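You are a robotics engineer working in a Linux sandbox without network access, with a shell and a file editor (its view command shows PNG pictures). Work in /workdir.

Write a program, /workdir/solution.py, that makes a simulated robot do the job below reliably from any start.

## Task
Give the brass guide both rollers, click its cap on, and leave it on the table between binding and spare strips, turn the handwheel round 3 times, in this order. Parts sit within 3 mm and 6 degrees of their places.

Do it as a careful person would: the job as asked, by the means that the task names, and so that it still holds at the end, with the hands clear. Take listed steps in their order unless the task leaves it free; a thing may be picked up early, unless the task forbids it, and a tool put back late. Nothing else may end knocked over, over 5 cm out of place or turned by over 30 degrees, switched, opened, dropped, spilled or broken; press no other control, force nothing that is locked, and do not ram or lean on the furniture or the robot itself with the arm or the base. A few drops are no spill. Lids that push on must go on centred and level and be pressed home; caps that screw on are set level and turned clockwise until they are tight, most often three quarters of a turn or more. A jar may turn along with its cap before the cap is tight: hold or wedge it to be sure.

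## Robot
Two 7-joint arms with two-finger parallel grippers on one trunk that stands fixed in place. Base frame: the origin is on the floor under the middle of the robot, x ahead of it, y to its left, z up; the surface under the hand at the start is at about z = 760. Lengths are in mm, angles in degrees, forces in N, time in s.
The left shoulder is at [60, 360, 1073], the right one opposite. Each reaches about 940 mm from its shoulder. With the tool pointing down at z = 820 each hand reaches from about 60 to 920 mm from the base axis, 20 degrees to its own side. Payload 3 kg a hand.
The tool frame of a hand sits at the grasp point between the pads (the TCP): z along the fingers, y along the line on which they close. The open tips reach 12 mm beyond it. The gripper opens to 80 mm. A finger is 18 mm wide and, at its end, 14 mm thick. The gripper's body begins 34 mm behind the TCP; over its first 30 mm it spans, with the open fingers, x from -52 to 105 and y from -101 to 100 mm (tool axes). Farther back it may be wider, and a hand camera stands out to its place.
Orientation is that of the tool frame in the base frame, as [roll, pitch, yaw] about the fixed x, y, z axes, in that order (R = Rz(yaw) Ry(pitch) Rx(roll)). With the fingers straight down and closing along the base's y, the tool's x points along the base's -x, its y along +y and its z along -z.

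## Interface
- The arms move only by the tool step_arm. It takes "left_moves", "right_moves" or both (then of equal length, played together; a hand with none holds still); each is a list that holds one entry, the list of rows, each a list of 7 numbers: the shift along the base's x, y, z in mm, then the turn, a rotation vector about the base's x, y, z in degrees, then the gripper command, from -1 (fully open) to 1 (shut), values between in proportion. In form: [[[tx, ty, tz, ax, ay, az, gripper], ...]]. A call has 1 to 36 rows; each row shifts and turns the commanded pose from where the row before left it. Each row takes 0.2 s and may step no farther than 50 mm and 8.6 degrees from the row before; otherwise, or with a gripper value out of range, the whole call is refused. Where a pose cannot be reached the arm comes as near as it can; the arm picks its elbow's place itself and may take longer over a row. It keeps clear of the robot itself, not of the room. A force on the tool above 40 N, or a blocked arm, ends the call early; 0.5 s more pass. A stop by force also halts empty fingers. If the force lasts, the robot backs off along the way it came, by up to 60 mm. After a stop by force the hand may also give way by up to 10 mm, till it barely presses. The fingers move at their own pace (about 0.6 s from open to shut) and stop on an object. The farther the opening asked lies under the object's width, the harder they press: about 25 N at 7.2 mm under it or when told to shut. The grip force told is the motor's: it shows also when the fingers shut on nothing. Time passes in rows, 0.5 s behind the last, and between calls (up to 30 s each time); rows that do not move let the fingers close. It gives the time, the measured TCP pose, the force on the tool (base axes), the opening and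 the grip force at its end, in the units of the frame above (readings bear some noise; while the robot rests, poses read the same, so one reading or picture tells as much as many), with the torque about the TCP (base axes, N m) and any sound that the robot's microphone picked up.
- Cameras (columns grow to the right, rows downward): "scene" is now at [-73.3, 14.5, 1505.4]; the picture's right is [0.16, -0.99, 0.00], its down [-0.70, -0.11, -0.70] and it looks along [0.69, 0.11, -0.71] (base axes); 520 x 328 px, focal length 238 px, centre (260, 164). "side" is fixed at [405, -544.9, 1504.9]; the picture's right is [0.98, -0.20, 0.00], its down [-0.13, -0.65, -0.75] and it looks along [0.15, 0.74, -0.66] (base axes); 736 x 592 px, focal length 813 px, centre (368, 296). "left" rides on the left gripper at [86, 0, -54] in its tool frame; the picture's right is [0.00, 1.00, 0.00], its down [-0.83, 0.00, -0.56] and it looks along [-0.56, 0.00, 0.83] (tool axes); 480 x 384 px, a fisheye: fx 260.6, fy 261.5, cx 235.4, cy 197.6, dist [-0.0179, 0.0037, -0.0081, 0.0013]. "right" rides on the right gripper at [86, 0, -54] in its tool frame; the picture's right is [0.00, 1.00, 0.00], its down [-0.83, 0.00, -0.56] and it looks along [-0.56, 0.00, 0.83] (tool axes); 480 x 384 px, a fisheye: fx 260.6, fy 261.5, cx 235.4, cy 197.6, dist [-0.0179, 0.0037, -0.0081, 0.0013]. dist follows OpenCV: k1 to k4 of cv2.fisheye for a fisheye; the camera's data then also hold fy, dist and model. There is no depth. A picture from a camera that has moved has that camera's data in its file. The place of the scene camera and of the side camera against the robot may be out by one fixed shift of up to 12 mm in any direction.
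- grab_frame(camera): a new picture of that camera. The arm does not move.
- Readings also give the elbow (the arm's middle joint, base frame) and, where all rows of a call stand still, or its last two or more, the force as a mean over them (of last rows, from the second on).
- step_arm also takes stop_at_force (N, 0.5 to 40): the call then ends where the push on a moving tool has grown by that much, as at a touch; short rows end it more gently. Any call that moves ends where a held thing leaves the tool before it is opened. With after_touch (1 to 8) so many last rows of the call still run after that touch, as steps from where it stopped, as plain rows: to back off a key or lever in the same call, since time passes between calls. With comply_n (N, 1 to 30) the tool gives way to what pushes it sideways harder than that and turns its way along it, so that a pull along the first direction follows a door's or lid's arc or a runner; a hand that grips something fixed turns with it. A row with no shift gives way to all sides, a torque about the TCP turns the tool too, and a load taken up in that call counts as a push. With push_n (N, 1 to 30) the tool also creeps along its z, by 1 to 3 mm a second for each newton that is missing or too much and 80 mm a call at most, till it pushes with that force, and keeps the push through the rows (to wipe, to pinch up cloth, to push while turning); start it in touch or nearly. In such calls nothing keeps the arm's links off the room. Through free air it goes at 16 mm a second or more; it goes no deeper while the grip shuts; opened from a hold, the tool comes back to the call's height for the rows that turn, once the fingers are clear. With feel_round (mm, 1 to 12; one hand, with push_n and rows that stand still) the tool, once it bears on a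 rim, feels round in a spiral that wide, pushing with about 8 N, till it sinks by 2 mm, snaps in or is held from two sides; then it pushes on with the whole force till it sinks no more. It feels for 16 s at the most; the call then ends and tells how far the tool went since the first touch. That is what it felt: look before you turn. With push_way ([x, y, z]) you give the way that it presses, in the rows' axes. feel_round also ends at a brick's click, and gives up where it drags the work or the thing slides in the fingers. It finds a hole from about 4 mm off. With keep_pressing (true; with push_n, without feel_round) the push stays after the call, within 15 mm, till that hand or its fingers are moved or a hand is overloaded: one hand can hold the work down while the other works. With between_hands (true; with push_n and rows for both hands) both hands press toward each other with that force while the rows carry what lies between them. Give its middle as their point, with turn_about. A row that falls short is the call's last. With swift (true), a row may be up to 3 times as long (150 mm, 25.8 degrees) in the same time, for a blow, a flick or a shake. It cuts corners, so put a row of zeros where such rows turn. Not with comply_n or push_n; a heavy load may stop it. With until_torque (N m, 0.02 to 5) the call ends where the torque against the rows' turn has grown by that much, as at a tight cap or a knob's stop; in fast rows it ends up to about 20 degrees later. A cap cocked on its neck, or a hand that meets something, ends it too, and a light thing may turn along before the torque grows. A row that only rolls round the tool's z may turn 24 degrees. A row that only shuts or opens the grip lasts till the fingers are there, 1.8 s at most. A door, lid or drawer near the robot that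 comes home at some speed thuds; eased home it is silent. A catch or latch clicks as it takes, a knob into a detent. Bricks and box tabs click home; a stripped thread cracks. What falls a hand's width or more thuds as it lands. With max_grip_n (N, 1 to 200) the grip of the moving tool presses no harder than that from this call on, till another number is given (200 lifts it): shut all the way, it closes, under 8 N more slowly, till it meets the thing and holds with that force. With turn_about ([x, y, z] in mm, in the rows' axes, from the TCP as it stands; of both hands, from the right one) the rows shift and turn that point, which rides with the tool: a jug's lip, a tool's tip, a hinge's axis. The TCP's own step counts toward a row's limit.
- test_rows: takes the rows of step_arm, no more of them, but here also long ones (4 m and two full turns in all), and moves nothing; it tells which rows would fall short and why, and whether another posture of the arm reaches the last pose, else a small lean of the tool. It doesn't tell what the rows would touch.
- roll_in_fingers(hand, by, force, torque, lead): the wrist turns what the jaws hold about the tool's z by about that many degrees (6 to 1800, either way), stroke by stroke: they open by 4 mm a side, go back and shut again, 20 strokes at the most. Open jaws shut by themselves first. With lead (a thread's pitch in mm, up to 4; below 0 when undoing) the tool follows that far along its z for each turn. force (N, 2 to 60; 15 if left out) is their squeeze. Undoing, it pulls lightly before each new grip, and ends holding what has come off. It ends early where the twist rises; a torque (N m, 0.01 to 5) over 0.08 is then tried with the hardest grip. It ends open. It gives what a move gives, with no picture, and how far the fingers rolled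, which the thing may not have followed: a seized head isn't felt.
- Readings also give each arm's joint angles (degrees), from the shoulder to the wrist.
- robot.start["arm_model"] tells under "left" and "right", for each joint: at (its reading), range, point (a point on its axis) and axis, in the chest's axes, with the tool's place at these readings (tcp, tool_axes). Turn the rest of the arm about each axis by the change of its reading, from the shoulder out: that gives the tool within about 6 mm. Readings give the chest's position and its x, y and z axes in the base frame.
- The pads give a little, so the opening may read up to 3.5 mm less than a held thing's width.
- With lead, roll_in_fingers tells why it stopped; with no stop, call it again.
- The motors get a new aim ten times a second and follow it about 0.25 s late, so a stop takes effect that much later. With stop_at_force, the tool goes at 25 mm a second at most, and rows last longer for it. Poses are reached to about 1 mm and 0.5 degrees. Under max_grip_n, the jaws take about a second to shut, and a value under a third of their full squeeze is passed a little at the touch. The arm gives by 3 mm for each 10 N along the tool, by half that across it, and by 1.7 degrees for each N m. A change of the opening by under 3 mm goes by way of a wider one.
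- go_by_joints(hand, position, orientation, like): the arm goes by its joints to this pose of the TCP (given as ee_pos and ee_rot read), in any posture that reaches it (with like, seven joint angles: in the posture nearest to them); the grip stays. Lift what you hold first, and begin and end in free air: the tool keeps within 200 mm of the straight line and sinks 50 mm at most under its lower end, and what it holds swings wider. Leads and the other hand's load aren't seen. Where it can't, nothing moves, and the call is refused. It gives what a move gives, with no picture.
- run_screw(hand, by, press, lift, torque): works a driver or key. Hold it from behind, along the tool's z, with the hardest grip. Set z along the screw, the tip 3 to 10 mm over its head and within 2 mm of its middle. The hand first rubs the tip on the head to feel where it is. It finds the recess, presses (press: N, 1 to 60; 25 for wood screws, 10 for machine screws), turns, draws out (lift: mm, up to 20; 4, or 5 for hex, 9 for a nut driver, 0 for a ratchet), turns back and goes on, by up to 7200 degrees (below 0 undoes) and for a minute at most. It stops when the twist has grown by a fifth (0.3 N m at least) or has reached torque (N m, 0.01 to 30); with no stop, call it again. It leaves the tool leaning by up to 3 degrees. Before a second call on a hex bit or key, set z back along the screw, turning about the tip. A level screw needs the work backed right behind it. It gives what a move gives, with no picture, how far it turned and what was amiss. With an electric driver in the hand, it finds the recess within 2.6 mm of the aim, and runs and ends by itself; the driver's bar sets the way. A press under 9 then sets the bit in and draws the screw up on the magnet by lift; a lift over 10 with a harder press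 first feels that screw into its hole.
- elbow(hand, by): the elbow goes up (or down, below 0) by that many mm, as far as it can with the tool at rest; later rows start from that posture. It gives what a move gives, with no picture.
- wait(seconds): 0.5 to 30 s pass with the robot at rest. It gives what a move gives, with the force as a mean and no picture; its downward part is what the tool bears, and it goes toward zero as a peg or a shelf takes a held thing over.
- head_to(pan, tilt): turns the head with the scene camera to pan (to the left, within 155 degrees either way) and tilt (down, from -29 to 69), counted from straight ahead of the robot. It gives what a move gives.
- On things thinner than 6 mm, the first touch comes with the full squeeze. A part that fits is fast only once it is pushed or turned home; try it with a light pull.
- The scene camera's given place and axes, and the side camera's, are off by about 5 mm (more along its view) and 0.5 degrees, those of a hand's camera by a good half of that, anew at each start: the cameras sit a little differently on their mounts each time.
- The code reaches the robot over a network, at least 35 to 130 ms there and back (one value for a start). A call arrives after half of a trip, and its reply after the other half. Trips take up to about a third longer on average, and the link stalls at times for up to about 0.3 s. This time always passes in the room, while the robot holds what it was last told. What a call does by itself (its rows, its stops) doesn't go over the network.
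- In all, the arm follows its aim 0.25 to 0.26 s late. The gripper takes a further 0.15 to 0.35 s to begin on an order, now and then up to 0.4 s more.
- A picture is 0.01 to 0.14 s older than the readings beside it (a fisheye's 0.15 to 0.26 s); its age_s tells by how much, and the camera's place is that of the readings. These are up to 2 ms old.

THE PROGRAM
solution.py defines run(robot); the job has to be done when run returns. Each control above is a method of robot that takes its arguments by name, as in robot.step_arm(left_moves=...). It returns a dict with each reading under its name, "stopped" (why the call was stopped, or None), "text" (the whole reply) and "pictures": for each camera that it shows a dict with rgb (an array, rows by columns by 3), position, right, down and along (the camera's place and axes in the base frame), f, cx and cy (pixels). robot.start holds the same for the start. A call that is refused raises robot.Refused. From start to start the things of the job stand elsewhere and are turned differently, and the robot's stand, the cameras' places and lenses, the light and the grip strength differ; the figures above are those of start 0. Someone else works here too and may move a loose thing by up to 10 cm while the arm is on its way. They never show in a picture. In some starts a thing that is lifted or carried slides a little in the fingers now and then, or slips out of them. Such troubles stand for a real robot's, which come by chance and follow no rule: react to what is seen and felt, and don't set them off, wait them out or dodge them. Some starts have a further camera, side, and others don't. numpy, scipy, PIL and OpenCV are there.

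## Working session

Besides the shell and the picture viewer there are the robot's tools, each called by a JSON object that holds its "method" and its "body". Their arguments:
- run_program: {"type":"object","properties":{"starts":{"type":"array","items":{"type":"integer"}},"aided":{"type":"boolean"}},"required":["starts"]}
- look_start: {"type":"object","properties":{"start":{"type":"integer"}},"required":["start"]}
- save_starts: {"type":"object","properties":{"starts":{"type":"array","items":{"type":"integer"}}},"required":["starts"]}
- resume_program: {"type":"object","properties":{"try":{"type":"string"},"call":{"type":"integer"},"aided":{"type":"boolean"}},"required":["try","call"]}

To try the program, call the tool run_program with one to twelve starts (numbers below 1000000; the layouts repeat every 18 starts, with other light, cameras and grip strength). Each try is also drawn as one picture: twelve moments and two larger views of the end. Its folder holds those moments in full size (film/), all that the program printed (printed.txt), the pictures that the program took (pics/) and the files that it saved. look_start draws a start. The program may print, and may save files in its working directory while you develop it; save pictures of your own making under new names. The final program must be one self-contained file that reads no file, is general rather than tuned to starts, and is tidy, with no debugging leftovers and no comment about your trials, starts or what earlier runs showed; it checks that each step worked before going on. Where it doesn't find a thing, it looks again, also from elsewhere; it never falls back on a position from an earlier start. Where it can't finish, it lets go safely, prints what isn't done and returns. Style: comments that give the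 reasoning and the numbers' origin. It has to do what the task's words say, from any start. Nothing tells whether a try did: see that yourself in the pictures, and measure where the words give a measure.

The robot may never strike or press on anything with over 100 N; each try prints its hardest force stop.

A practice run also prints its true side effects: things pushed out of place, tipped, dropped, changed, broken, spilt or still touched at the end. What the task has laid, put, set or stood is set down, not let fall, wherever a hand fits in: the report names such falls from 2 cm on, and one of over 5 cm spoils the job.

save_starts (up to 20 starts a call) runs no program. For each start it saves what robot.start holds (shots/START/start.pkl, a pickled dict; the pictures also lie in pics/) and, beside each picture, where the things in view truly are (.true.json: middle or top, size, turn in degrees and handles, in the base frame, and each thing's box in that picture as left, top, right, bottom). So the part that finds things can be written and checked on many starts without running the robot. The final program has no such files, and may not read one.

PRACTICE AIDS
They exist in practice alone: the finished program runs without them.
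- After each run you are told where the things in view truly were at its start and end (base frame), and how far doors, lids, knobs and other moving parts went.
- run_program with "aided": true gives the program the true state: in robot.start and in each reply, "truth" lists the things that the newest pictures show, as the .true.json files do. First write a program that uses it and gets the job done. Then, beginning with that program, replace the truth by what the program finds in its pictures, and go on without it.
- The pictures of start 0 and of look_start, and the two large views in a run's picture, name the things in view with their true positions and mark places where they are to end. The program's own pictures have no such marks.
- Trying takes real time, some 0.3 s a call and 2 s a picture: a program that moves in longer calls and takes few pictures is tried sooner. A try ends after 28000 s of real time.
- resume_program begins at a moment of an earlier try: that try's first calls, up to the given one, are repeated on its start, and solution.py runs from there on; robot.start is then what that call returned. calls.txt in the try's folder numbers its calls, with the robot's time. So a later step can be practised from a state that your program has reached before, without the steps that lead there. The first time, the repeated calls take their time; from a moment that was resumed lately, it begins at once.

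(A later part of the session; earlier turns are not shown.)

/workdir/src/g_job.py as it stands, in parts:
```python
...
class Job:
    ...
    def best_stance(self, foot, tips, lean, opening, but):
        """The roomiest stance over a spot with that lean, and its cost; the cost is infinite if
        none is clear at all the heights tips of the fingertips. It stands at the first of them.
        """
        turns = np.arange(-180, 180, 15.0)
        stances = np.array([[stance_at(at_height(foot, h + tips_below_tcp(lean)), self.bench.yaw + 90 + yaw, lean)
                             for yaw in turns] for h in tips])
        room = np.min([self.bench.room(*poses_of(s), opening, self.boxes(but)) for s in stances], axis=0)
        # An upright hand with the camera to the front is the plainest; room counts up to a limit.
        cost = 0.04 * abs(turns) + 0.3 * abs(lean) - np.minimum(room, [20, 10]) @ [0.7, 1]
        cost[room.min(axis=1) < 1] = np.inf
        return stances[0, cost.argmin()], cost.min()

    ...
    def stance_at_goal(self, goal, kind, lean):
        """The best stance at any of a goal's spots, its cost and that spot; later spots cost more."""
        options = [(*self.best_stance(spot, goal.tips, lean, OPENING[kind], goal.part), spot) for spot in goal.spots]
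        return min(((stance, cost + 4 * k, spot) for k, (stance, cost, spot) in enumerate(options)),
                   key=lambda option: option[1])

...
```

```bash
cd /workdir; cat src/f_find.py dev.py plan.py show.py t3.py; ls runs
```

```text
# ------------------------------------------------------------------------------ finding things

# A thing on the table. The guide's level counts what is on it: two rollers, then the cap.
Part = namedtuple("Part", "kind foot level score")

# The oil can's spout as (reach, height), and its body's radius and height.
SPOUT = np.array([(10, 148), (20, 162), (40, 177), (60, 183), (80, 183), (100, 183), (122, 183)])
CAN_RADIUS, CAN_HEIGHT = 40.0, 130.0


def shape_of(kind, level=0):
    if kind == "guide":
        return ROLLER._replace(bore=0.0, height=seat(min(level, 2))) if level else DISC
    return ROLLER if kind == "roller" else CAP


def coloured(view, points, colour):
    """Which points look orange, brass, blue or black.

    With green counted from blue to red, the rollers lie at 0.38, brass at 0.73, red things at 0.
    """
    r, g, b = (np.nan_to_num(c, nan=1.0) for c in view.colours(points))
    if colour == "black":
        return np.maximum(r, b) < 0.25
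    if colour == "blue":
        return b - r > np.maximum(0.3 * b, 0.04)
    green = (g - b) / np.maximum(r - b, 1e-3)
    low, high = (0.18, 0.55) if colour == "orange" else (0.55, 1.1)
    return (r - b > np.maximum(0.35 * r, 0.06)) & (green > low) & (green < high)


def patches(view, bench, colour, h, least):
    """Middles of the patches of a colour that are at least that wide, drawn on the level h."""
    cell = 1.5
    u, w = np.meshgrid(np.arange(NEAR_END, 520, cell), np.arange(FRONT_EDGE, 260, cell))
    points = bench.point(u, w, h)
    mask = cv2.morphologyEx(coloured(view, points, colour).astype(np.uint8), cv2.MORPH_CLOSE,
                            np.ones((3, 3)))
    # Filling the outlines takes in bores, pins and glare; the deepest spots then part things
    # that touch each other in the picture.
    cv2.drawContours(mask, cv2.findContours(mask, cv2.RETR_EXTERNAL, cv2.CHAIN_APPROX_NONE)[0], -1, 1, -1)
    depth = cell * cv2.distanceTransform(mask, cv2.DIST_L2, 5)
    found = []
    while depth.max() > least / 2 and len(found) < 8:
        spot = np.unravel_index(depth.argmax(), depth.shape)
        near = np.hypot(u - u[spot], w - w[spot]) < 1.6 * depth[spot]
        found.append((at_height(points[near & (depth > 0.8 * depth[spot])].mean(axis=0), 0), 2 * depth[spot]))
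        depth[near] = 0
    return found


def has_pin(view, foot, level):
    """Whether something crosses the orange where the pin would stand."""
    pin = foot + np.linspace(seat(level) + 6, PIN_TOP - 2, 8)[:, None] * UP
    return coloured(view, pin, "orange").mean() < 0.3


def examine(view, part, hidden=None):
    """The part with its place refined from a picture, and how well it fits there."""
    fit = fit_part(view, shape_of(part.kind, part.level), part.foot, hidden=hidden)
    level = part.level
    if level >= 2:
        # Glare can pale the cap's top, so its side is looked at.
        ring = 4 * heading(np.arange(0, 360, 30))
        side = fit.foot + ring + (CAP_SEAT + np.array([3, 6, 9]))[:, None, None] * UP
        level = 3 if hidden is None and coloured(view, side, "blue").mean() > 0.4 else 2
    return Part(part.kind, at_height(fit.foot, 0), level, fit.score)


def find_parts(view, bench, hidden=None):
    """The rollers, the guide and the cap that stand on the table in a slanting view."""
    parts = []
    for colour, kind in (("orange", "roller"), ("brass", "guide"), ("blue", "cap")):
        shape = shape_of(kind)
        for middle, width in patches(view, bench, colour, 0.7 * shape.height, 0.9 * shape.radius):
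            if width > 3.6 * shape.radius or not bench.in_sight(view, middle + shape.height * UP):
                continue
            if hidden and hidden(view, (middle + 0.7 * shape.height * UP)[None])[0]:
                continue
            part = examine(view, Part(kind, middle, 0, 0), hidden)
            if kind == "roller":
                stack = max((examine(view, Part("guide", middle, level, 0), hidden) for level in (1, 2)),
                            key=lambda stack: stack.score)
                if stack.score > part.score - 0.1 and has_pin(view, stack.foot, min(stack.level, 2)):
                    part = stack
            parts.append(part)
    # A cap on the guide, or a sliver of the disc under a roller, is not a thing of its own.
    kept = []
    for part in sorted(parts, key=lambda part: (-part.level, -part.score)):
        crowns = [other.foot + (CAP_SEAT + 8) * UP for other in kept if other.level == 3]
        on_guide = any(np.linalg.norm(np.cross(unit(crown - view.origin), part.foot + 8 * UP - view.origin)) < 10
                       for crown in crowns)
        if part.score > 0.75 and not on_guide and all(apart(part.foot, other.foot) > 24 for other in kept):
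            kept.append(part)
    return kept


def find_can(view, bench):
    """Boxes round the oil can, whose spout reaches out to where the wrist works; None if unseen."""
    for middle, width in patches(view, bench, "blue", 50, CAN_RADIUS):
        # The brass lid hides part of the body, so its middle is searched along with the spout.
        shifts = np.array(list(itertools.product(range(-24, 25, 4), range(-24, 25, 4), [0])))
        arcs = SPOUT[:, :1] * heading(np.arange(0, 360, 3))[:, None] + SPOUT[:, 1:] * UP
        lid = 105 * UP + 16 * heading(np.arange(0, 360, 45))
        feet = middle + shifts[:, None, None]
        score = (coloured(view, feet + arcs, "brass").mean(axis=-1)
                 + coloured(view, feet + lid, "brass").mean(axis=-1))
        if score.max() > 1.3:
            shift, arc = np.nonzero(score > score.max() - 0.01)
            foot, spout = middle + shifts[shift].mean(axis=0), arcs[arc[len(arc) // 2]]
            return ([bench.post(foot, CAN_RADIUS, CAN_HEIGHT)]
                    + [bench.post(foot + p, 12, p[2] + 5, p[2] - 12) for p in spout])
    return None


def find_gap(view, bench):
    """The spot on the table between the spare strips and the binding; None if they are unseen.

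    Both are black. Coming from the column, the spare strips are the first wide black stretch in
    front of the bed, and the binding, which sticks out farther, is the next black thing.
    """
    u = np.arange(100.0, 520.0)
    runs = []
    for w in (-100, -140):
        black = coloured(view, bench.point(u[:, None], w + np.arange(-4, 5, 2), 3), "black").mean(axis=1) > 0.5
        steps = np.flatnonzero(np.diff(np.r_[0, black, 0])).reshape(-1, 2)
        runs.append([(u[a], u[b - 1]) for a, b in steps if b - a > 10])
    for (_, spare), (inner, _) in zip(runs[0], runs[0][1:]):
        for binding, _ in runs[1]:
            # The gap must take the guide with 10 mm to spare on each side. The spare strips end
            # short of the outer line, so the guide keeps by the binding, a radius off it.
            if abs(binding - inner) < 15 and binding - spare > 60:
                return bench.point(binding - min(38, (binding - spare) / 2), -135)
    return None


def find_wheel(views, bench):
    """The middle of the handwheel's rim; None if its outline is in none of the views."""
    axle, back = -bench.axes[:, 0], bench.point(11, 0, AXLE_HEIGHT)
    # The wheel's back does not show against the dark pulley, and glints blur a third of the rest.
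    fits = [fit_part(view, WHEEL, back, axle, (5, 0, 0), lambda _, p: (p - back) @ axle < 9) for view in views]
    feet = [fit.foot for fit in fits if fit.score > 0.4]
    return np.mean(feet, axis=0) + axle * WHEEL.height / 2 if feet else None


def find_mark(views, centre, axle):
    """The angle of the wheel's white mark, from the top toward the operator; None beyond 45.

    The mark is an even bar, 5 degrees wide and 16 mm long, that is 0.9 of white brighter than
    the rim. Glints on the flutes fade along their length and shift from view to view, so the
    darkest spot across the rim in any of the views keeps the mark alone.
    """
    angles = np.arange(-51, 51.1, 0.5)
    rim = centre + WHEEL.radius * turn(angles[:, None] * axle) @ UP
    points = rim[:, None] + np.linspace(-5, 5, 7)[:, None] * axle
    light = np.nan_to_num([view.colours(points)[1] for view in views]).min(axis=(0, 2))
    bar = gaussian_filter1d(light[12:-12] - np.maximum(light[:-24], light[24:]), 2)
    return angles[12 + bar.argmax()] if bar.max() > 0.3 else None


# ---- dev tail
import pickle,time,functools
SH=[]; LOG=open('log.txt','w')
def L(*a):
    LOG.write(' '.join(str(x) for x in a)+'\n'); LOG.flush()
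np.set_printoptions(precision=2,suppress=True,linewidth=200)
def _wrap(cls,name,after):
    f=getattr(cls,name)
    @functools.wraps(f)
    def g(self,*a,**k):
        try: r=f(self,*a,**k)
        except Trouble as e:
            L('  !!',name,e); raise
        after(self,r,*a,**k); return r
    setattr(cls,name,g)
def _look(j,v):
    import sys
    who=[sys._getframe(k).f_code.co_name for k in range(2,6)]; who=[w for w in who if w not in('g','view_from')][0]
    SH.append(dict(tag=who,p=j.hand.position,rot=j.hand.rotation,pic=dict(v.picture,rgb=cv2.imencode('.png',np.asarray(v.picture['rgb']))[1]),mount=j.mount,load=j.load and tuple(j.load),width=j.hand.width,bench=j.bench and (j.bench.origin,j.bench.yaw,j.bench.tall),t=j.hand.reply['t']))
    LOG.write(f"[{len(SH)-1} t{j.hand.reply['t']:.0f}]")
_wrap(Job,'look',_look)
def P(p): return f'{p.kind}{p.level}{p.foot[:2]}s{p.score:.2f}'
_wrap(Job,'survey',lambda j,r:L('survey',*map(P,j.parts)))
_wrap(Job,'sight',lambda j,r,p,*a:L('  sight',P(r),'moved',(r.foot-p.foot)[:2]))
_wrap(Job,'find_table',lambda j,r:L('table',j.bench.origin,j.bench.yaw,len(j.bench.tall)))
_wrap(Job,'calibrate_camera',lambda j,r:L('mount',j.mount,j.bench.origin,j.bench.yaw,np.array(j.bench.tall[-1])))
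_wrap(Job,'find_place',lambda j,r:L('place',r.spots[0],j.bench.local(r.spots[0])))
_wrap(Job,'measure_wheel',lambda j,r:L('wheel',r,j.turned))
def _cl(j,r,v):
    f=j.fitted; R=j.hand.rotation; p=(f.foot-j.hand.position)@R
    L('  load',j.load.kind,'off',p-j.load.foot,'tilt',np.degrees(np.cross(j.load.axis,f.axis@R)),f's{f.score:.2f}','w',j.hand.width,'F',j.hand.force)
_wrap(Job,'check_load',_cl)
_wrap(Job,'travel',lambda j,r,g,*a:L(' travel',j.bench.local(g[:3]).round(),g[3:],np.round(j.hand.reply['left_joint angles'])))
def _el(h):
    a=(np.round(h.reply['left_joint angles']),h.reply['left_elbow'],h.position,h.reply['t']); _re(h)
    if np.linalg.norm(np.array(h.reply['left_elbow'])-a[1])>5: L('  elbow',a[0],np.round(h.reply['left_joint angles']),np.array(h.reply['left_elbow'])-a[1],h.position-a[2],round(h.reply['t']-a[3],1),h.reply['stopped'],h.reply['text'][:0])
_re=Hand.raise_elbow; Hand.raise_elbow=_el
_wrap(Hand,'sink',lambda h,r,s,*a,**k:L('  sink',r,h.position-s[:3],'z',h.position[2],h.force))
_wrap(Hand,'shut',lambda h,r,f:L('  shut',h.width,h.force))
def _fo(h,r,*a,**k):
    x=[l for l in h.reply['text'].splitlines() if l.startswith(('heard','the left tool'))]
    if (r and 'as much as was asked' not in r) or x: L('  follow',(r or '')[:110],x,h.position,h.force,h.width)
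_wrap(Hand,'follow',_fo)
_fm=find_mark
def find_mark(*a):
    r=_fm(*a); L('  mark',r); return r
_cal=calibrate
def calibrate(s):
    t=time.process_time(); r=_cal(s); L('  calib',len(s),r,time.process_time()-t); return r
_run=run
def run(robot):
    try: _run(robot)
    finally: pickle.dump(SH,open('shots.pkl','wb'))
# offline planning test with a fake hand
import sys; A=sys.argv[1:]; sys.argv=sys.argv[:1]
from t8 import *
CAN=[t for t in shots('014_start107')[-1]['bench'][2][9:]]
class FH:
    def __init__(s,st): s.stance=st; s.width=80.; s.minroom=1e9; s.legs=0
    def raise_elbow(s): pass
    def go(s,g,step=8):
        s.minroom=min(s.minroom,s.b.room(*poses_of(stances_between(s.stance,g,10)),s.width)[:,0].min()); s.stance=g.copy(); s.legs+=1
def job(n):
    TP,B=tparts(n); B.tall+=CAN
    j=Job.__new__(Job); j.bench=B; j.load=None; j.felt=[]; j.parts=[Part(k,p,0,1) for k,p in TP]
    j.hand=FH(stance_at(at_height((580,-10),420),135,15)); j.hand.b=B
    return j
def go(j,st,tag,but=None):
    j.hand.minroom=1e9; j.hand.legs=0; t=time.time()
    try: j.travel(st,but)
    except Trouble: return f' {tag}:FAIL({time.time()-t:.0f}s)'
    dt=time.time()-t
    return f' {tag}{j.hand.minroom:.0f}'+("'"*(j.hand.legs-1))+(f'({dt:.0f}s)' if dt>2 else '')
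def view(j,u,w,h,yaw,lean,tag): return go(j,stance_at(j.bench.point(u,w,h),45+yaw,lean),tag)
def move(j,part,goal,goal_tips,goal_part):
    floor,op=seat(2) if part.kind=='guide' else 0.,OPENING[part.kind]; hover=max(OVER_PIN,floor+26); j.hand.width=op
    plans=[(j.best_stance(part.foot,(hover,floor+1),lean,op,part),j.stance_at_goal(Goal(goal,goal_tips,goal_part),part.kind,lean)) for lean in LEANS]
    (st,c),(st2,c2,sp)=min(plans,key=lambda p:p[0][1]+p[1][1])
    if not np.isfinite(c+c2): return f' {part.kind}:NOROOM'
    o=go(j,st,f'{part.kind[0].upper()}[{st[3]-135:.0f},{st[4]:.0f}]',part)
    j.parts=[p for p in j.parts if p is not part]; j.load=Load(part.kind,None,None,None); j.hand.width=39 if part.kind=='roller' else 15
    j.hand.stance[2]=760+floor+CARRY[part.kind]+1+tips_below_tcp(st[4])
    st2[2]=760+(46 if part.kind!='guide' else floor+17)+tips_below_tcp(st[4])
    o+=go(j,st2,f'>[{st2[3]-135:.0f}'+(f' off{apart(sp,goal[0]):.0f}' if apart(sp,goal[0]) else '')+']'); j.load=None; j.hand.width=op; j.hand.stance[2]+=15
    return o
if __name__=='__main__':
  for n in map(int,A) if A else range(18):
    j=job(n); o=f'{n:2d}'+view(j,-60,-200,170,90,-12,'S')
    for lv in range(3):
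        g=j.guide; part=min(j.loose('roller' if lv<2 else 'cap'),key=lambda p:apart(p.foot,g.foot))
        o+=move(j,part,[g.foot],(OVER_PIN,seat(lv)),g); j.parts=[p._replace(level=lv+1) if p is g else p for p in j.parts]
    o+=view(j,330,-190,120,120,-12,'gap'); place=j.bench.point(360,-135)
    o+=move(j,j.guide,[place-k*unit(j.bench.axes[:,0]+1.5*j.bench.axes[:,1]) for k in (0,8,16,24)],(seat(2),seat(2)+30),j.guide); j.parts=[Part('guide',place,3,1)]; j.hand.width=80
    o+=view(j,-72,10,235,0,42,'W')+view(j,-72,-30,235,0,42,'W')
    c=j.bench.point(-1.5,0,202); o+=go(j,stance_at(c-3.5*j.bench.axes[:,0]+70*UP,45,65.),'pre')
    ar=Bench(j.bench.origin,45.); ar.tall=[b for b in j.bench.tall if b!=WHEEL_BOX]; ang=np.arange(0,131.,5); ax=-j.bench.axes[:,0]; sp=turn(ang[:,None]*ax)
    r=np.min([ar.room(c+3.5*ax+off*(sp@UP),sp@attitude(45.,65.),80) for off in (25,55)],axis=0)
    o+=f' arc{ang[np.argmin(np.r_[r.min(1)>0,False])-1]:.0f} {r[:25,0].min():.0f}'
    print(o,flush=True)
import sys,glob,pickle,cv2
from mont import mont
S=pickle.load(open(glob.glob(f'runs/{sys.argv[1]}*/shots.pkl')[0],'rb'))
idx=[int(k) for k in sys.argv[2].split(',')]; crop=len(sys.argv)>3 and sys.argv[3]=='c'
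ims=[cv2.imdecode(S[k]['pic']['rgb'],1)[...,::-1] for k in idx]
if crop: ims=[i[124:384,106:366] for i in ims]
mont([i.copy() for i in ims],min(len(ims),5 if crop else 3),'v/a.png',1.0 if crop else 0.85,[f'{k} {S[k]["tag"]}' for k in idx])
import glob,json,time
for f in sorted(glob.glob('src/*.py')): exec(open(f).read())
def truth(n):
    T={}
    for f in glob.glob(f'shots/{n}/pics/*.true.json'):
        for t in json.load(open(f))['things']:
            T.setdefault(t['name'],[])
            if t not in T[t['name']]: T[t['name']].append(t)
    return T
if False:
  for j in ([43.8,49.6,-7.1,86.8,7.8,44.,78.6],):
    pass
  s=stance_at(np.array([618,-73,790.]),225,0)
  print(arm_shape(*poses_of(s[None]),32)[2], arm_shape(*poses_of(s[None]+[0,0,0,35,0]),32)[2])
  for n in range(18):
    T=truth(n); B=Bench(at_height(T['handwheel'][0]['pivot'],0),45.)
    can=[B.post(B.point(-265,97),42,110),(-267,-267,-36,97,110,190,6)]
    G=np.array(T['brass guide'][0]['centre']); parts=[np.array(t['centre']) for t in T['guide roller']+T['guide cap']]
    boxes=FIXED_BOXES+[WHEEL_BOX]+can
    line=f'{n:2d}'
    for name,P,hs,op in [('G',G,(4,45),54)]+[('R' if k<2 else 'C',p,(1,45),54 if k<2 else 32) for k,p in enumerate(parts)]+[('T',B.point(355,-145),(30,70),32)]:
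        u,w,_=B.local(P); line+=f' |{name}({u:4.0f},{w:4.0f})'
        for lean in (0,-12,-25,15,30):
            yaws=np.arange(0,360,15.)
            r=np.min([B.room(*poses_of(np.array([stance_at(at_height(P,h+tips_below_tcp(lean)),y,lean) for y in yaws])),op,boxes) for h in hs],axis=0)
            line+=f' {max(-9,min(r.max(),99)):2.0f}'
    print(line)
import pickle
def shots(run):
    S=pickle.load(open(glob.glob(f'runs/{run}*/shots.pkl')[0],'rb'))
    for s in S: s['pic']['rgb']=cv2.imdecode(s['pic']['rgb'],1)
    return S
def bench_of(s):
    b=Bench(s['bench'][0],s['bench'][1]); b.tall=s['bench'][2]; return b
002_start0
003_start0
004_start0
005_start0
006_start0
007_start0
008_start0
009_start23
009_start27
009_start35
010_start0
011_start0
012_start0
013_start100
013_start101
013_start102
013_start103
013_start104
013_start105
014_start106
014_start107
015_start104
016_start106
017_start102
```

```bash
cd /workdir; sed -i 's/cost + 4 \* k, spot/cost + 15 * k, spot/; s/np.minimum(room, \[20, 10\]) @ \[0.7, 1\]/np.minimum(room, [15, 10]).sum(axis=1)/' src/g_job.py; time python3 plan.py
```

```text
 0 S71 R[-30,-12]26 >[15]7 R[-45,-20]15 >[-15]12' C[30,-20]18'' >[-15]12' gap18 G[-15,-20]13 >[0]14' W21'' W44 pre8' arc130 5
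 1 S92 R[0,-12]54 >[0]7' R[-15,-12]13 >[0]7 C[0,-12]13' >[0]7' gap10 G[-15,-25]15 >[0]18' W27'' W44 pre8' arc130 5
 2 S71 R[-30,-12]26 >[0]10' R[-45,-12]16'' >[0]10' C[-15,-12]16' >[0]10' gap18 G[-15,-20]20 >[0]20' W21'' W44 pre8' arc130 5
 3 S67 R[-30,0]37 >[0]25' R[0,0]28 >[0]25 C[45,-12]18'' >[-15]20'' gap36 G[-15,-12]31 >[0]15' W12'' W44 pre8' arc130 5
 4 S67 R[-15,0]34 >[0]14' R[0,0]18 >[0]14 C[0,0]19' >[0]14' gap20' G[-15,-12]22' >[0]15' W12'' W44 pre8' arc130 5
 5 S67 R[-30,0]32 >[45]34' R[30,0]26' >[0]25' C[75,-25]5' >[-30]18''' gap36 G[-30,-12]22 >[0]15' W12'' W44 pre8' arc130 5
 6 S92 R[-30,0]31 >[30]29' R[0,0]42 >[0]37 C[0,0]15' >[0]29'' gap29 G[-15,-20]39 >[0]22 W21'' W44 pre8' arc130 5
 7 S74 R[-30,-12]25 >[0]20' R[0,0]27' >[0]7' C[0,0]10' >[0]7' gap12 G[0,-20]31 >[15]22 W21'' W44 pre8' arc130 5
 8 S71 R[-30,-12]45 >[0]15 R[-45,-12]20' >[0]15' C[0,-12]20'' >[0]15'' gap21 G[0,-12]16 >[0]15' W12'' W44 pre8' arc130 5
 9 S99 R[-30,-20]37 >[0]14 R[-30,-20]21 >[0]14 C[-15,-20]20' >[0]14' gap22 G[0,-25]21 >[45]21' W18'' W44 pre8' arc130 5
10 S50 R[-45,0]36 >[15]32' R[0,0]39 >[0]33 C[0,0]30' >[0]33' gap25 G[60,-12]32' >[0]15''' W12'' W44 pre8' arc130 5
11 S71 R[60,-20]31 >[-15]7'' R[-45,-20]17' >[-15]7' C[-45,-20]18' >[-15]7' gap16 G[-15,-25]14 >[0]14' W27'' W44 pre8' arc130 5
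12 S67 R[0,0]70 >[0]11 R[0,0]13' >[0]11' C[45,0]13'' >[0]11'' gap15 G[0,-12]25 >[0]15' W12'' W44 pre8' arc130 5
13 S50 R[-45,-20]17 >[-15]11' R[-45,-20]21' >[-15]11' C[45,-20]20' >[-15]11'' gap20 G[-15,-20]13 >[0]13' W21'' W44 pre8' arc130 5
14 S50 R[15,0]71 >[0]16' R[0,0]19 >[0]16 C[75,-20]6'' >[75]10'' gap11' G[-15,-12]22 >[0]15'' W12'' W44 pre8' arc130 5
15 S61 R[-30,-12]23 >[0]17' R[-45,-12]23' >[0]17' C[15,-12]22'' >[0]17' gap24 G[0,-12]18 >[0]15' W12'' W44 pre8' arc130 5
16 S79 R[-30,0]46 >[-30]16' R[0,0]21 >[0]50 C[60,-12]16' >[-15]19' gap43 G[0,-12]44 >[30]14' W11'' W44 pre8' arc130 5
17 S45 R[0,0]42 >[0]3' R[-60,-12]9' >[-15]14' C[-45,-12]21' >[-15]14' gap20 G[-15,-12]15 >[0]14' W12'' W44 pre8' arc125 5
real	1m5.500s
user	0m59.492s
sys	0m6.137s
```

```bash
cd /workdir; cat src/*.py dev.py > solution.py; python3 -c "import ast;ast.parse(open('solution.py').read())"
```

```text
(no output)
```

{"method": "run_program", "body": {"starts": [108,109,110,111,112,113]}}

```text
start 108: the program ran to its end; ended at 479 s after 267 calls; force stops 0; side effects: none; picture: runs/018_start108/film.png
truly, at the start (base frame, mm): table between binding and spare strips top [856.0, 332.0, 760.0], turned -135.0 degrees; brass guide middle [643.0, 113.0, 777.0], turned -159.0 degrees; guide roller middle [549.0, 57.0, 765.0], turned -114.0 degrees; guide roller middle [497.0, 6.0, 765.0], turned -121.0 degrees; guide cap middle [618.0, -73.0, 768.0], turned -143.0 degrees; handwheel middle [698.0, -16.0, 962.0], turned to 0.0 degrees (shut 0.0, open 360.0); speed dial middle [710.0, 53.0, 1037.0], turned to 0.0 degrees (shut -90.0, open 90.0); stitch button middle [758.0, 93.0, 1025.0], slid to -0.0 (shut 0.0, open 3.0); bobbin winder latch middle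 [752.0, 1.0, 1020.0], turned to -35.0 degrees (shut -35.0, open 10.0); stitch length dial middle [713.0, 86.0, 928.0], turned to -15.0 degrees (shut -105.0, open 105.0); needle lamp switch middle [836.0, 129.0, 1015.0], turned to -40.0 degrees (shut -40.0, open 40.0); oil can middle [551.0, -254.0, 853.0], turned -35.0 degrees; reverse lever middle [709.0, 87.0, 868.0], turned to -0.0 degrees (shut 0.0, open 25.0); red thread cone middle [760.0, -286.0, 890.0], turned -135.0 degrees; marker pen middle [430.0, -122.0, 769.0], turned 169.0 degrees; marker cap middle [423.0, -172.0, 768.0], turned 169.0 degrees
truly, at the end (base frame, mm): table between binding and spare strips top [856.0, 332.0, 760.0], turned -135.0 degrees; brass guide middle [858.0, 334.0, 777.0], turned -143.0 degrees; guide roller middle [858.0, 333.0, 769.0], turned -52.0 degrees; guide roller middle [857.0, 334.0, 780.0], turned -78.0 degrees; guide cap middle [858.0, 334.0, 795.0], turned -173.0 degrees; handwheel middle [698.0, -16.0, 962.0], turned to 1091.3 degrees (shut 0.0, open 360.0); speed dial middle [710.0, 53.0, 1037.0], turned to 0.0 degrees (shut -90.0, open 90.0); stitch length dial middle [713.0, 86.0, 928.0], turned to -15.0 degrees (shut -105.0, open 105.0); bobbin winder latch middle [752.0, 1.0, 1020.0], turned to -35.0 degrees (shut -35.0, open 10.0); reverse lever middle [709.0, 87.0, 868.0], turned to -0.0 degrees (shut 0.0, open 25.0); white tailor's chalk middle [600.0, 11.0, 763.0], turned -115.0 degrees; needle lamp switch middle [836.0, 129.0, 1015.0], turned to -40.0 degrees (shut -40.0, open 40.0); marker pen middle [430.0, -122.0, 769.0], turned 169.0 degrees; white bobbin middle [684.0, -91.0, 768.0], turned -135.0 degrees; power switch middle [486.0, 58.0, 682.0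], turned to 40.0 degrees (shut -40.0, open 40.0); empty bobbin middle [659.0, -122.0, 768.0], turned -135.0 degrees
truly, parts that move: handwheel turns from 0 (shut) to 360 (open) degrees: 0 at the start, 0 to 1091.3 on the way, 1091.3 at the end; speed dial turns from -90 (shut) to 90 (open) degrees: 0 at the start, 0 to 0 on the way, 0 at the end; stitch button slides from 0 (shut) to 3 (open) mm: -0 at the start, -0 to -0 on the way, -0 at the end; bobbin winder latch turns from -35 (shut) to 10 (open) degrees: -35 at the start, -35 to -35 on the way, -35 at the end; stitch length dial turns from -105 (shut) to 105 (open) degrees: -15 at the start, -15 to -15 on the way, -15 at the end; needle lamp switch turns from -40 (shut) to 40 (open) degrees: -40 at the start, -40 to -40 on the way, -40 at the end; reverse lever turns from 0 (shut) to 25 (open) degrees: -0 at the start, -0 to -0 on the way, -0 at the end; upper tension knob turns from -150 (shut) to 150 (open) degrees: 0 at the start, 0 to 0 on the way, 0 at the end
Setback: the guide is not where it was.
Done.

start 109: the program ran to its end; ended at 163 s after 110 calls; force stops 0; side effects: none; picture: runs/018_start109/film.png
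truly, at the start (base frame, mm): table between binding and spare strips top [891.0, 297.0, 760.0], turned -135.0 degrees; brass guide middle [676.0, 72.0, 777.0], turned -140.0 degrees; guide roller middle [604.0, 34.0, 765.0], turned -141.0 degrees; guide roller middle [535.0, -34.0, 765.0], turned -155.0 degrees; guide cap middle [547.0, -94.0, 768.0], turned -147.0 degrees; handwheel middle [734.0, -51.0, 962.0], turned to 0.0 degrees (shut 0.0, open 360.0); bobbin winder latch middle [788.0, -34.0, 1020.0], turned to -35.0 degrees (shut -35.0, open 10.0); speed dial middle [745.0, 17.0, 1037.0], turned to 0.0 degrees (shut -90.0, open 90.0); stitch button middle [793.0, 58.0, 1025.0], slid to -0.0 (shut 0.0, open 3.0); bobbin winder spindle middle [807.0, -8.0, 1014.0], turned to 0.0 degrees (shut 0.0, open 360.0); red thread cone middle [796.0, -322.0, 890.0], turned -135.0 degrees; stitch length dial middle [748.0, 51.0, 928.0], turned to -15.0 degrees (shut -105.0, open 105.0); oil can middle [587.0, -290.0, 853.0], turned -35.0 degrees; needle lamp switch middle [871.0, 94.0, 1015.0], turned to -40.0 degrees (shut -40.0, open 40.0); reverse lever middle [744.0, 52.0, 868.0], turned to -0.0 degrees (shut 0.0, open 25.0); empty bobbin middle [694.0, -157.0, 768.0], turned -135.0 degrees
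truly, at the end (base frame, mm): table between binding and spare strips top [891.0, 297.0, 760.0], turned -135.0 degrees; brass guide middle [677.0, 73.0, 777.0], turned -140.0 degrees; guide roller middle [676.0, 73.0, 769.0], turned -129.0 degrees; guide roller middle [535.0, -34.0, 765.0], turned -155.0 degrees; guide cap middle [547.0, -94.0, 768.0], turned -147.0 degrees; handwheel middle [734.0, -51.0, 962.0], turned to 0.0 degrees (shut 0.0, open 360.0); white tailor's chalk middle [635.0, -24.0, 763.0], turned -115.0 degrees; stitch length dial middle [748.0, 51.0, 928.0], turned to -15.0 degrees (shut -105.0, open 105.0); reverse lever middle [744.0, 52.0, 868.0], turned to -0.0 degrees (shut 0.0, open 25.0); power switch middle [521.0, 23.0, 682.0], turned to 40.0 degrees (shut -40.0, open 40.0); marker pen middle [466.0, -157.0, 769.0], turned 169.0 degrees; white bobbin middle [720.0, -126.0, 768.0], turned -135.0 degrees; empty bobbin middle [694.0, -157.0, 768.0], turned -135.0 degrees; marker cap middle [458.0, -207.0, 768.0], turned 169.0 degrees; bobbin tray middle [707.0, -170.0, 768.0], turned -129.0 degrees; black bobbin middle [745.0, -148.0, 768.0], turned -135.0 degrees
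truly, parts that move: handwheel turns from 0 (shut) to 360 (open) degrees: 0 at the start, 0 to 0 on the way, 0 at the end; bobbin winder latch turns from -35 (shut) to 10 (open) degrees: -35 at the start, -35 to -35 on the way, -35 at the end; speed dial turns from -90 (shut) to 90 (open) degrees: 0 at the start, 0 to 0 on the way, 0 at the end; stitch button slides from 0 (shut) to 3 (open) mm: -0 at the start, -0 to -0 on the way, -0 at the end; bobbin winder spindle turns from 0 (shut) to 360 (open) degrees: 0 at the start, 0 to 0 on the way, 0 at the end; stitch length dial turns from -105 (shut) to 105 (open) degrees: -15 at the start, -15 to -15 on the way, -15 at the end; needle lamp switch turns from -40 (shut) to 40 (open) degrees: -40 at the start, -40 to -40 on the way, -40 at the end; reverse lever turns from 0 (shut) to 25 (open) degrees: -0 at the start, -0 to -0 on the way, -0 at the end
Setback: the hand has no room at the roller.
Setback: the hand has no room at the roller.
Setback: the hand has no room at the roller.
Setback: the hand has no room at the roller.
Setback: the hand has no room at the roller.
Setback: the hand has no room at the roller.
Setback: the hand has no room at the roller.
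Setback: the hand has no room at the roller.
Not done: the hand has no room at the roller.

start 110: the program ran to its end; ended at 330 s after 209 calls; force stops 0; side effects: none; picture: runs/018_start110/film.png
truly, at the start (base frame, mm): table between binding and spare strips top [856.0, 333.0, 760.0], turned -135.0 degrees; brass guide middle [668.0, 153.0, 777.0], turned -57.0 degrees; guide roller middle [546.0, 52.0, 765.0], turned -132.0 degrees; guide roller middle [470.0, -20.0, 765.0], turned -141.0 degrees; guide cap middle [534.0, -58.0, 768.0], turned -21.0 degrees; handwheel middle [698.0, -16.0, 962.0], turned to 0.0 degrees (shut 0.0, open 360.0); bobbin winder latch middle [752.0, 1.0, 1020.0], turned to -35.0 degrees (shut -35.0, open 10.0); speed dial middle [710.0, 53.0, 1037.0], turned to 0.0 degrees (shut -90.0, open 90.0); bobbin winder spindle middle [771.0, 28.0, 1014.0], turned to 0.0 degrees (shut 0.0, open 360.0); stitch length dial middle [713.0, 86.0, 928.0], turned to -15.0 degrees (shut -105.0, open 105.0); red thread cone middle [760.0, -286.0, 890.0], turned -135.0 degrees; needle lamp switch middle [836.0, 129.0, 1015.0], turned to -40.0 degrees (shut -40.0, open 40.0); oil can middle [551.0, -254.0, 853.0], turned -35.0 degrees; reverse lever middle [708.0, 87.0, 868.0], turned to -0.0 degrees (shut 0.0, open 25.0); empty bobbin middle [659.0, -121.0, 768.0], turned -135.0 degrees; red bobbin middle [689.0, -143.0, 768.0], turned -135.0 degrees
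truly, at the end (base frame, mm): brass guide middle [850.0, 342.0, 777.0], turned -35.0 degrees; guide roller middle [850.0, 341.0, 769.0], turned -90.0 degrees; guide roller middle [850.0, 341.0, 780.0], turned -94.0 degrees; guide cap middle [850.0, 342.0, 795.0], turned 10.0 degrees; handwheel middle [698.0, -16.0, 962.0], turned to 28.9 degrees (shut 0.0, open 360.0); bobbin winder latch middle [752.0, 1.0, 1020.0], turned to -35.0 degrees (shut -35.0, open 10.0); speed dial middle [710.0, 53.0, 1037.0], turned to 0.0 degrees (shut -90.0, open 90.0); bobbin winder spindle middle [771.0, 28.0, 1014.0], turned to 0.0 degrees (shut 0.0, open 360.0); stitch length dial middle [713.0, 86.0, 928.0], turned to -15.0 degrees (shut -105.0, open 105.0); reverse lever middle [708.0, 87.0, 868.0], turned to -0.0 degrees (shut 0.0, open 25.0); needle lamp switch middle [836.0, 129.0, 1015.0], turned to -40.0 degrees (shut -40.0, open 40.0); white bobbin middle [684.0, -90.0, 768.0], turned -135.0 degrees; black bobbin middle [710.0, -113.0, 768.0], turned -135.0 degrees; white tailor's chalk middle [600.0, 12.0, 763.0], turned -115.0 degrees; empty bobbin middle [659.0, -121.0, 768.0], turned -135.0 degrees; red bobbin middle [689.0, -143.0, 768.0], turned -135.0 degrees
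truly, parts that move: handwheel turns from 0 (shut) to 360 (open) degrees: 0 at the start, -3.6 to 28.9 on the way, 28.9 at the end; bobbin winder latch turns from -35 (shut) to 10 (open) degrees: -35 at the start, -35 to -35 on the way, -35 at the end; speed dial turns from -90 (shut) to 90 (open) degrees: 0 at the start, 0 to 0 on the way, 0 at the end; bobbin winder spindle turns from 0 (shut) to 360 (open) degrees: 0 at the start, 0 to 0 on the way, 0 at the end; stitch length dial turns from -105 (shut) to 105 (open) degrees: -15 at the start, -15 to -15 on the way, -15 at the end; needle lamp switch turns from -40 (shut) to 40 (open) degrees: -40 at the start, -40 to -40 on the way, -40 at the end; reverse lever turns from 0 (shut) to 25 (open) degrees: -0 at the start, -0 to -0 on the way, -0 at the end; upper tension knob turns from -150 (shut) to 150 (open) degrees: 0 at the start, 0 to 0 on the way, 0 at the end
Setback: the guide is not where it was.
Setback: the guide is not where it was.
Setback: the guide is not where it was.
Setback: the guide is not where it was.
Setback: the guide is not where it was.
Not done: the arm fell short.

start 111: the program ran to its end; ended at 449 s after 257 calls; force stops 0; side effects: none; picture: runs/018_start111/film.png
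truly, at the start (base frame, mm): table between binding and spare strips top [820.0, 297.0, 760.0], turned -135.0 degrees; brass guide middle [567.0, 74.0, 777.0], turned -140.0 degrees; guide roller middle [493.0, 0.0, 765.0], turned -144.0 degrees; guide roller middle [447.0, -53.0, 765.0], turned -142.0 degrees; guide cap middle [586.0, -92.0, 768.0], turned -136.0 degrees; handwheel middle [663.0, -51.0, 962.0], turned to 0.0 degrees (shut 0.0, open 360.0); speed dial middle [674.0, 17.0, 1037.0], turned to 0.0 degrees (shut -90.0, open 90.0); counter reset button middle [704.0, 40.0, 1025.0], slid to -0.0 (shut 0.0, open 3.0); stitch length dial middle [678.0, 51.0, 928.0], turned to -15.0 degrees (shut -105.0, open 105.0); needle lamp switch middle [800.0, 94.0, 1015.0], turned to -40.0 degrees (shut -40.0, open 40.0); bobbin winder spindle middle [736.0, -8.0, 1014.0], turned to 0.0 degrees (shut 0.0, open 360.0); bobbin winder latch middle [717.0, -34.0, 1020.0], turned to -35.0 degrees (shut -35.0, open 10.0); reverse lever middle [673.0, 52.0, 868.0], turned to -0.0 degrees (shut 0.0, open 25.0); oil can middle [516.0, -290.0, 853.0], turned -35.0 degrees; upper tension knob middle [881.0, 250.0, 1010.0], turned to 0.0 degrees (shut -150.0, open 150.0); red thread cone middle [725.0, -322.0, 890.0], turned -135.0 degrees
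truly, at the end (base frame, mm): table between binding and spare strips top [820.0, 297.0, 760.0], turned -135.0 degrees; brass guide middle [823.0, 299.0, 777.0], turned -135.0 degrees; guide roller middle [823.0, 299.0, 769.0], turned -114.0 degrees; guide roller middle [823.0, 299.0, 780.0], turned -96.0 degrees; guide cap middle [823.0, 299.0, 795.0], turned 179.0 degrees; handwheel middle [663.0, -51.0, 962.0], turned to 1092.7 degrees (shut 0.0, open 360.0); speed dial middle [674.0, 17.0, 1037.0], turned to 0.0 degrees (shut -90.0, open 90.0); stitch length dial middle [678.0, 51.0, 928.0], turned to -15.0 degrees (shut -105.0, open 105.0); bobbin winder latch middle [717.0, -34.0, 1020.0], turned to -35.0 degrees (shut -35.0, open 10.0); bobbin winder spindle middle [736.0, -8.0, 1014.0], turned to 0.0 degrees (shut 0.0, open 360.0); reverse lever middle [673.0, 52.0, 868.0], turned to -0.0 degrees (shut 0.0, open 25.0); white tailor's chalk middle [565.0, -24.0, 763.0], turned -115.0 degrees; needle lamp switch middle [800.0, 94.0, 1015.0], turned to -40.0 degrees (shut -40.0, open 40.0); marker pen middle [395.0, -157.0, 769.0], turned 169.0 degrees; white bobbin middle [649.0, -126.0, 768.0], turned -135.0 degrees; power switch middle [451.0, 23.0, 682.0], turned to 40.0 degrees (shut -40.0, open 40.0)
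truly, parts that move: handwheel turns from 0 (shut) to 360 (open) degrees: 0 at the start, 0 to 1092.7 on the way, 1092.7 at the end; speed dial turns from -90 (shut) to 90 (open) degrees: 0 at the start, 0 to 0 on the way, 0 at the end; counter reset button slides from 0 (shut) to 3 (open) mm: -0 at the start, -0 to -0 on the way, -0 at the end; stitch length dial turns from -105 (shut) to 105 (open) degrees: -15 at the start, -15 to -15 on the way, -15 at the end; needle lamp switch turns from -40 (shut) to 40 (open) degrees: -40 at the start, -40 to -40 on the way, -40 at the end; bobbin winder spindle turns from 0 (shut) to 360 (open) degrees: 0 at the start, 0 to 0 on the way, 0 at the end; bobbin winder latch turns from -35 (shut) to 10 (open) degrees: -35 at the start, -35 to -35 on the way, -35 at the end; reverse lever turns from 0 (shut) to 25 (open) degrees: -0 at the start, -0 to -0 on the way, -0 at the end
Done.

start 112: the program ran to its end; ended at 447 s after 248 calls; force stops 0; side effects: none; picture: runs/018_start112/film.png
truly, at the start (base frame, mm): table between binding and spare strips top [820.0, 297.0, 760.0], turned -135.0 degrees; brass guide middle [582.0, 77.0, 777.0], turned -104.0 degrees; guide roller middle [505.0, 6.0, 765.0], turned -135.0 degrees; guide roller middle [446.0, -66.0, 765.0], turned 16.0 degrees; guide cap middle [522.0, -118.0, 768.0], turned -157.0 degrees; handwheel middle [663.0, -51.0, 962.0], turned to 0.0 degrees (shut 0.0, open 360.0); bobbin winder latch middle [717.0, -34.0, 1020.0], turned to -35.0 degrees (shut -35.0, open 10.0); speed dial middle [674.0, 17.0, 1037.0], turned to 0.0 degrees (shut -90.0, open 90.0); bobbin winder spindle middle [736.0, -8.0, 1014.0], turned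 to 0.0 degrees (shut 0.0, open 360.0); stitch button middle [723.0, 58.0, 1025.0], slid to -0.0 (shut 0.0, open 3.0); stitch length dial middle [678.0, 51.0, 928.0], turned to -15.0 degrees (shut -105.0, open 105.0); red thread cone middle [725.0, -322.0, 890.0], turned -135.0 degrees; needle lamp switch middle [800.0, 94.0, 1015.0], turned to -40.0 degrees (shut -40.0, open 40.0); reverse lever middle [673.0, 52.0, 868.0], turned to -0.0 degrees (shut 0.0, open 25.0); oil can middle [516.0, -290.0, 853.0], turned -35.0 degrees; upper tension knob middle [881.0, 250.0, 1010.0], turned to 0.0 degrees (shut -150.0, open 150.0)
truly, at the end (base frame, mm): table between binding and spare strips top [820.0, 297.0, 760.0], turned -135.0 degrees; brass guide middle [820.0, 301.0, 777.0], turned -88.0 degrees; guide roller middle [820.0, 301.0, 769.0], turned -89.0 degrees; guide roller middle [820.0, 301.0, 780.0], turned 46.0 degrees; guide cap middle [820.0, 301.0, 795.0], turned -125.0 degrees; handwheel middle [663.0, -51.0, 962.0], turned to 1091.2 degrees (shut 0.0, open 360.0); speed dial middle [674.0, 17.0, 1037.0], turned to 0.0 degrees (shut -90.0, open 90.0); stitch length dial middle [678.0, 51.0, 928.0], turned to -15.0 degrees (shut -105.0, open 105.0); bobbin winder latch middle [717.0, -34.0, 1020.0], turned to -35.0 degrees (shut -35.0, open 10.0); reverse lever middle [673.0, 52.0, 868.0], turned to -0.0 degrees (shut 0.0, open 25.0); white tailor's chalk middle [565.0, -24.0, 763.0], turned -115.0 degrees; needle lamp switch middle [800.0, 94.0, 1015.0], turned to -40.0 degrees (shut -40.0, open 40.0); marker pen middle [395.0, -157.0, 769.0], turned 169.0 degrees; power switch middle [451.0, 23.0, 682.0], turned to 40.0 degrees (shut -40.0, open 40.0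); white bobbin middle [649.0, -126.0, 768.0], turned -135.0 degrees; empty bobbin middle [624.0, -157.0, 768.0], turned -135.0 degrees
truly, parts that move: handwheel turns from 0 (shut) to 360 (open) degrees: 0 at the start, 0 to 1091.2 on the way, 1091.2 at the end; bobbin winder latch turns from -35 (shut) to 10 (open) degrees: -35 at the start, -35 to -35 on the way, -35 at the end; speed dial turns from -90 (shut) to 90 (open) degrees: 0 at the start, 0 to 0 on the way, 0 at the end; bobbin winder spindle turns from 0 (shut) to 360 (open) degrees: 0 at the start, 0 to 0 on the way, 0 at the end; stitch button slides from 0 (shut) to 3 (open) mm: -0 at the start, -0 to -0 on the way, -0 at the end; stitch length dial turns from -105 (shut) to 105 (open) degrees: -15 at the start, -15 to -15 on the way, -15 at the end; needle lamp switch turns from -40 (shut) to 40 (open) degrees: -40 at the start, -40 to -40 on the way, -40 at the end; reverse lever turns from 0 (shut) to 25 (open) degrees: -0 at the start, -0 to -0 on the way, -0 at the end
Done.

start 113: the program ran to its end; ended at 545 s after 313 calls; force stops 0; side effects: none; picture: runs/018_start113/film.png
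truly, at the start (base frame, mm): table between binding and spare strips top [820.0, 297.0, 760.0], turned -135.0 degrees; brass guide middle [542.0, 62.0, 777.0], turned -137.0 degrees; guide roller middle [498.0, 13.0, 765.0], turned -138.0 degrees; guide roller middle [544.0, -109.0, 765.0], turned -153.0 degrees; guide cap middle [622.0, -68.0, 768.0], turned -112.0 degrees; handwheel middle [663.0, -51.0, 962.0], turned to 0.0 degrees (shut 0.0, open 360.0); speed dial middle [674.0, 17.0, 1037.0], turned to 0.0 degrees (shut -90.0, open 90.0); counter reset button middle [704.0, 40.0, 1025.0], slid to -0.0 (shut 0.0, open 3.0); stitch button middle [723.0, 58.0, 1025.0], slid to -0.0 (shut 0.0, open 3.0); oil can middle [516.0, -290.0, 853.0], turned -35.0 degrees; stitch length dial middle [678.0, 51.0, 928.0], turned to -15.0 degrees (shut -105.0, open 105.0); needle lamp switch middle [800.0, 94.0, 1015.0], turned to -40.0 degrees (shut -40.0, open 40.0); red thread cone middle [725.0, -322.0, 890.0], turned -135.0 degrees; marker cap middle [387.0, -207.0, 768.0], turned 169.0 degrees; reverse lever middle [673.0, 52.0, 868.0], turned to -0.0 degrees (shut 0.0, open 25.0); marker pen middle [395.0, -157.0, 769.0], turned 169.0 degrees
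truly, at the end (base frame, mm): table between binding and spare strips top [820.0, 297.0, 760.0], turned -135.0 degrees; brass guide middle [820.0, 301.0, 777.0], turned -129.0 degrees; guide roller middle [821.0, 301.0, 769.0], turned -101.0 degrees; guide roller middle [821.0, 301.0, 780.0], turned -173.0 degrees; guide cap middle [820.0, 301.0, 795.0], turned 145.0 degrees; handwheel middle [663.0, -51.0, 962.0], turned to 1088.3 degrees (shut 0.0, open 360.0); speed dial middle [674.0, 17.0, 1037.0], turned to 0.0 degrees (shut -90.0, open 90.0); counter reset button middle [704.0, 40.0, 1025.0], slid to -0.0 (shut 0.0, open 3.0); stitch length dial middle [678.0, 51.0, 928.0], turned to -15.0 degrees (shut -105.0, open 105.0); stitch button middle [723.0, 58.0, 1025.0], slid to -0.0 (shut 0.0, open 3.0); bobbin winder latch middle [717.0, -34.0, 1020.0], turned to -35.0 degrees (shut -35.0, open 10.0); reverse lever middle [673.0, 52.0, 868.0], turned to -0.0 degrees (shut 0.0, open 25.0); white tailor's chalk middle [565.0, -24.0, 763.0], turned -115.0 degrees; needle lamp switch middle [800.0, 94.0, 1015.0], turned to -40.0 degrees (shut -40.0, open 40.0); marker pen middle [395.0, -157.0, 769.0], turned 169.0 degrees; power switch middle [451.0, 23.0, 682.0], turned to 40.0 degrees (shut -40.0, open 40.0)
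truly, parts that move: handwheel turns from 0 (shut) to 360 (open) degrees: 0 at the start, 0 to 1088.5 on the way, 1088.3 at the end; speed dial turns from -90 (shut) to 90 (open) degrees: 0 at the start, 0 to 0 on the way, 0 at the end; counter reset button slides from 0 (shut) to 3 (open) mm: -0 at the start, -0 to -0 on the way, -0 at the end; stitch button slides from 0 (shut) to 3 (open) mm: -0 at the start, -0 to -0 on the way, -0 at the end; stitch length dial turns from -105 (shut) to 105 (open) degrees: -15 at the start, -15 to -15 on the way, -15 at the end; needle lamp switch turns from -40 (shut) to 40 (open) degrees: -40 at the start, -40 to -40 on the way, -40 at the end; reverse lever turns from 0 (shut) to 25 (open) degrees: -0 at the start, -0 to -0 on the way, -0 at the end; upper tension knob turns from -150 (shut) to 150 (open) degrees: 0 at the start, 0 to 0 on the way, 0 at the end
Setback: the roller is not where it was.
Setback: the cap is no longer in the fingers as it was taken.
Setback: stopped in row 12 (left hand): the held thing left the tool; the commanded pose is now the measured one.
Done.
```

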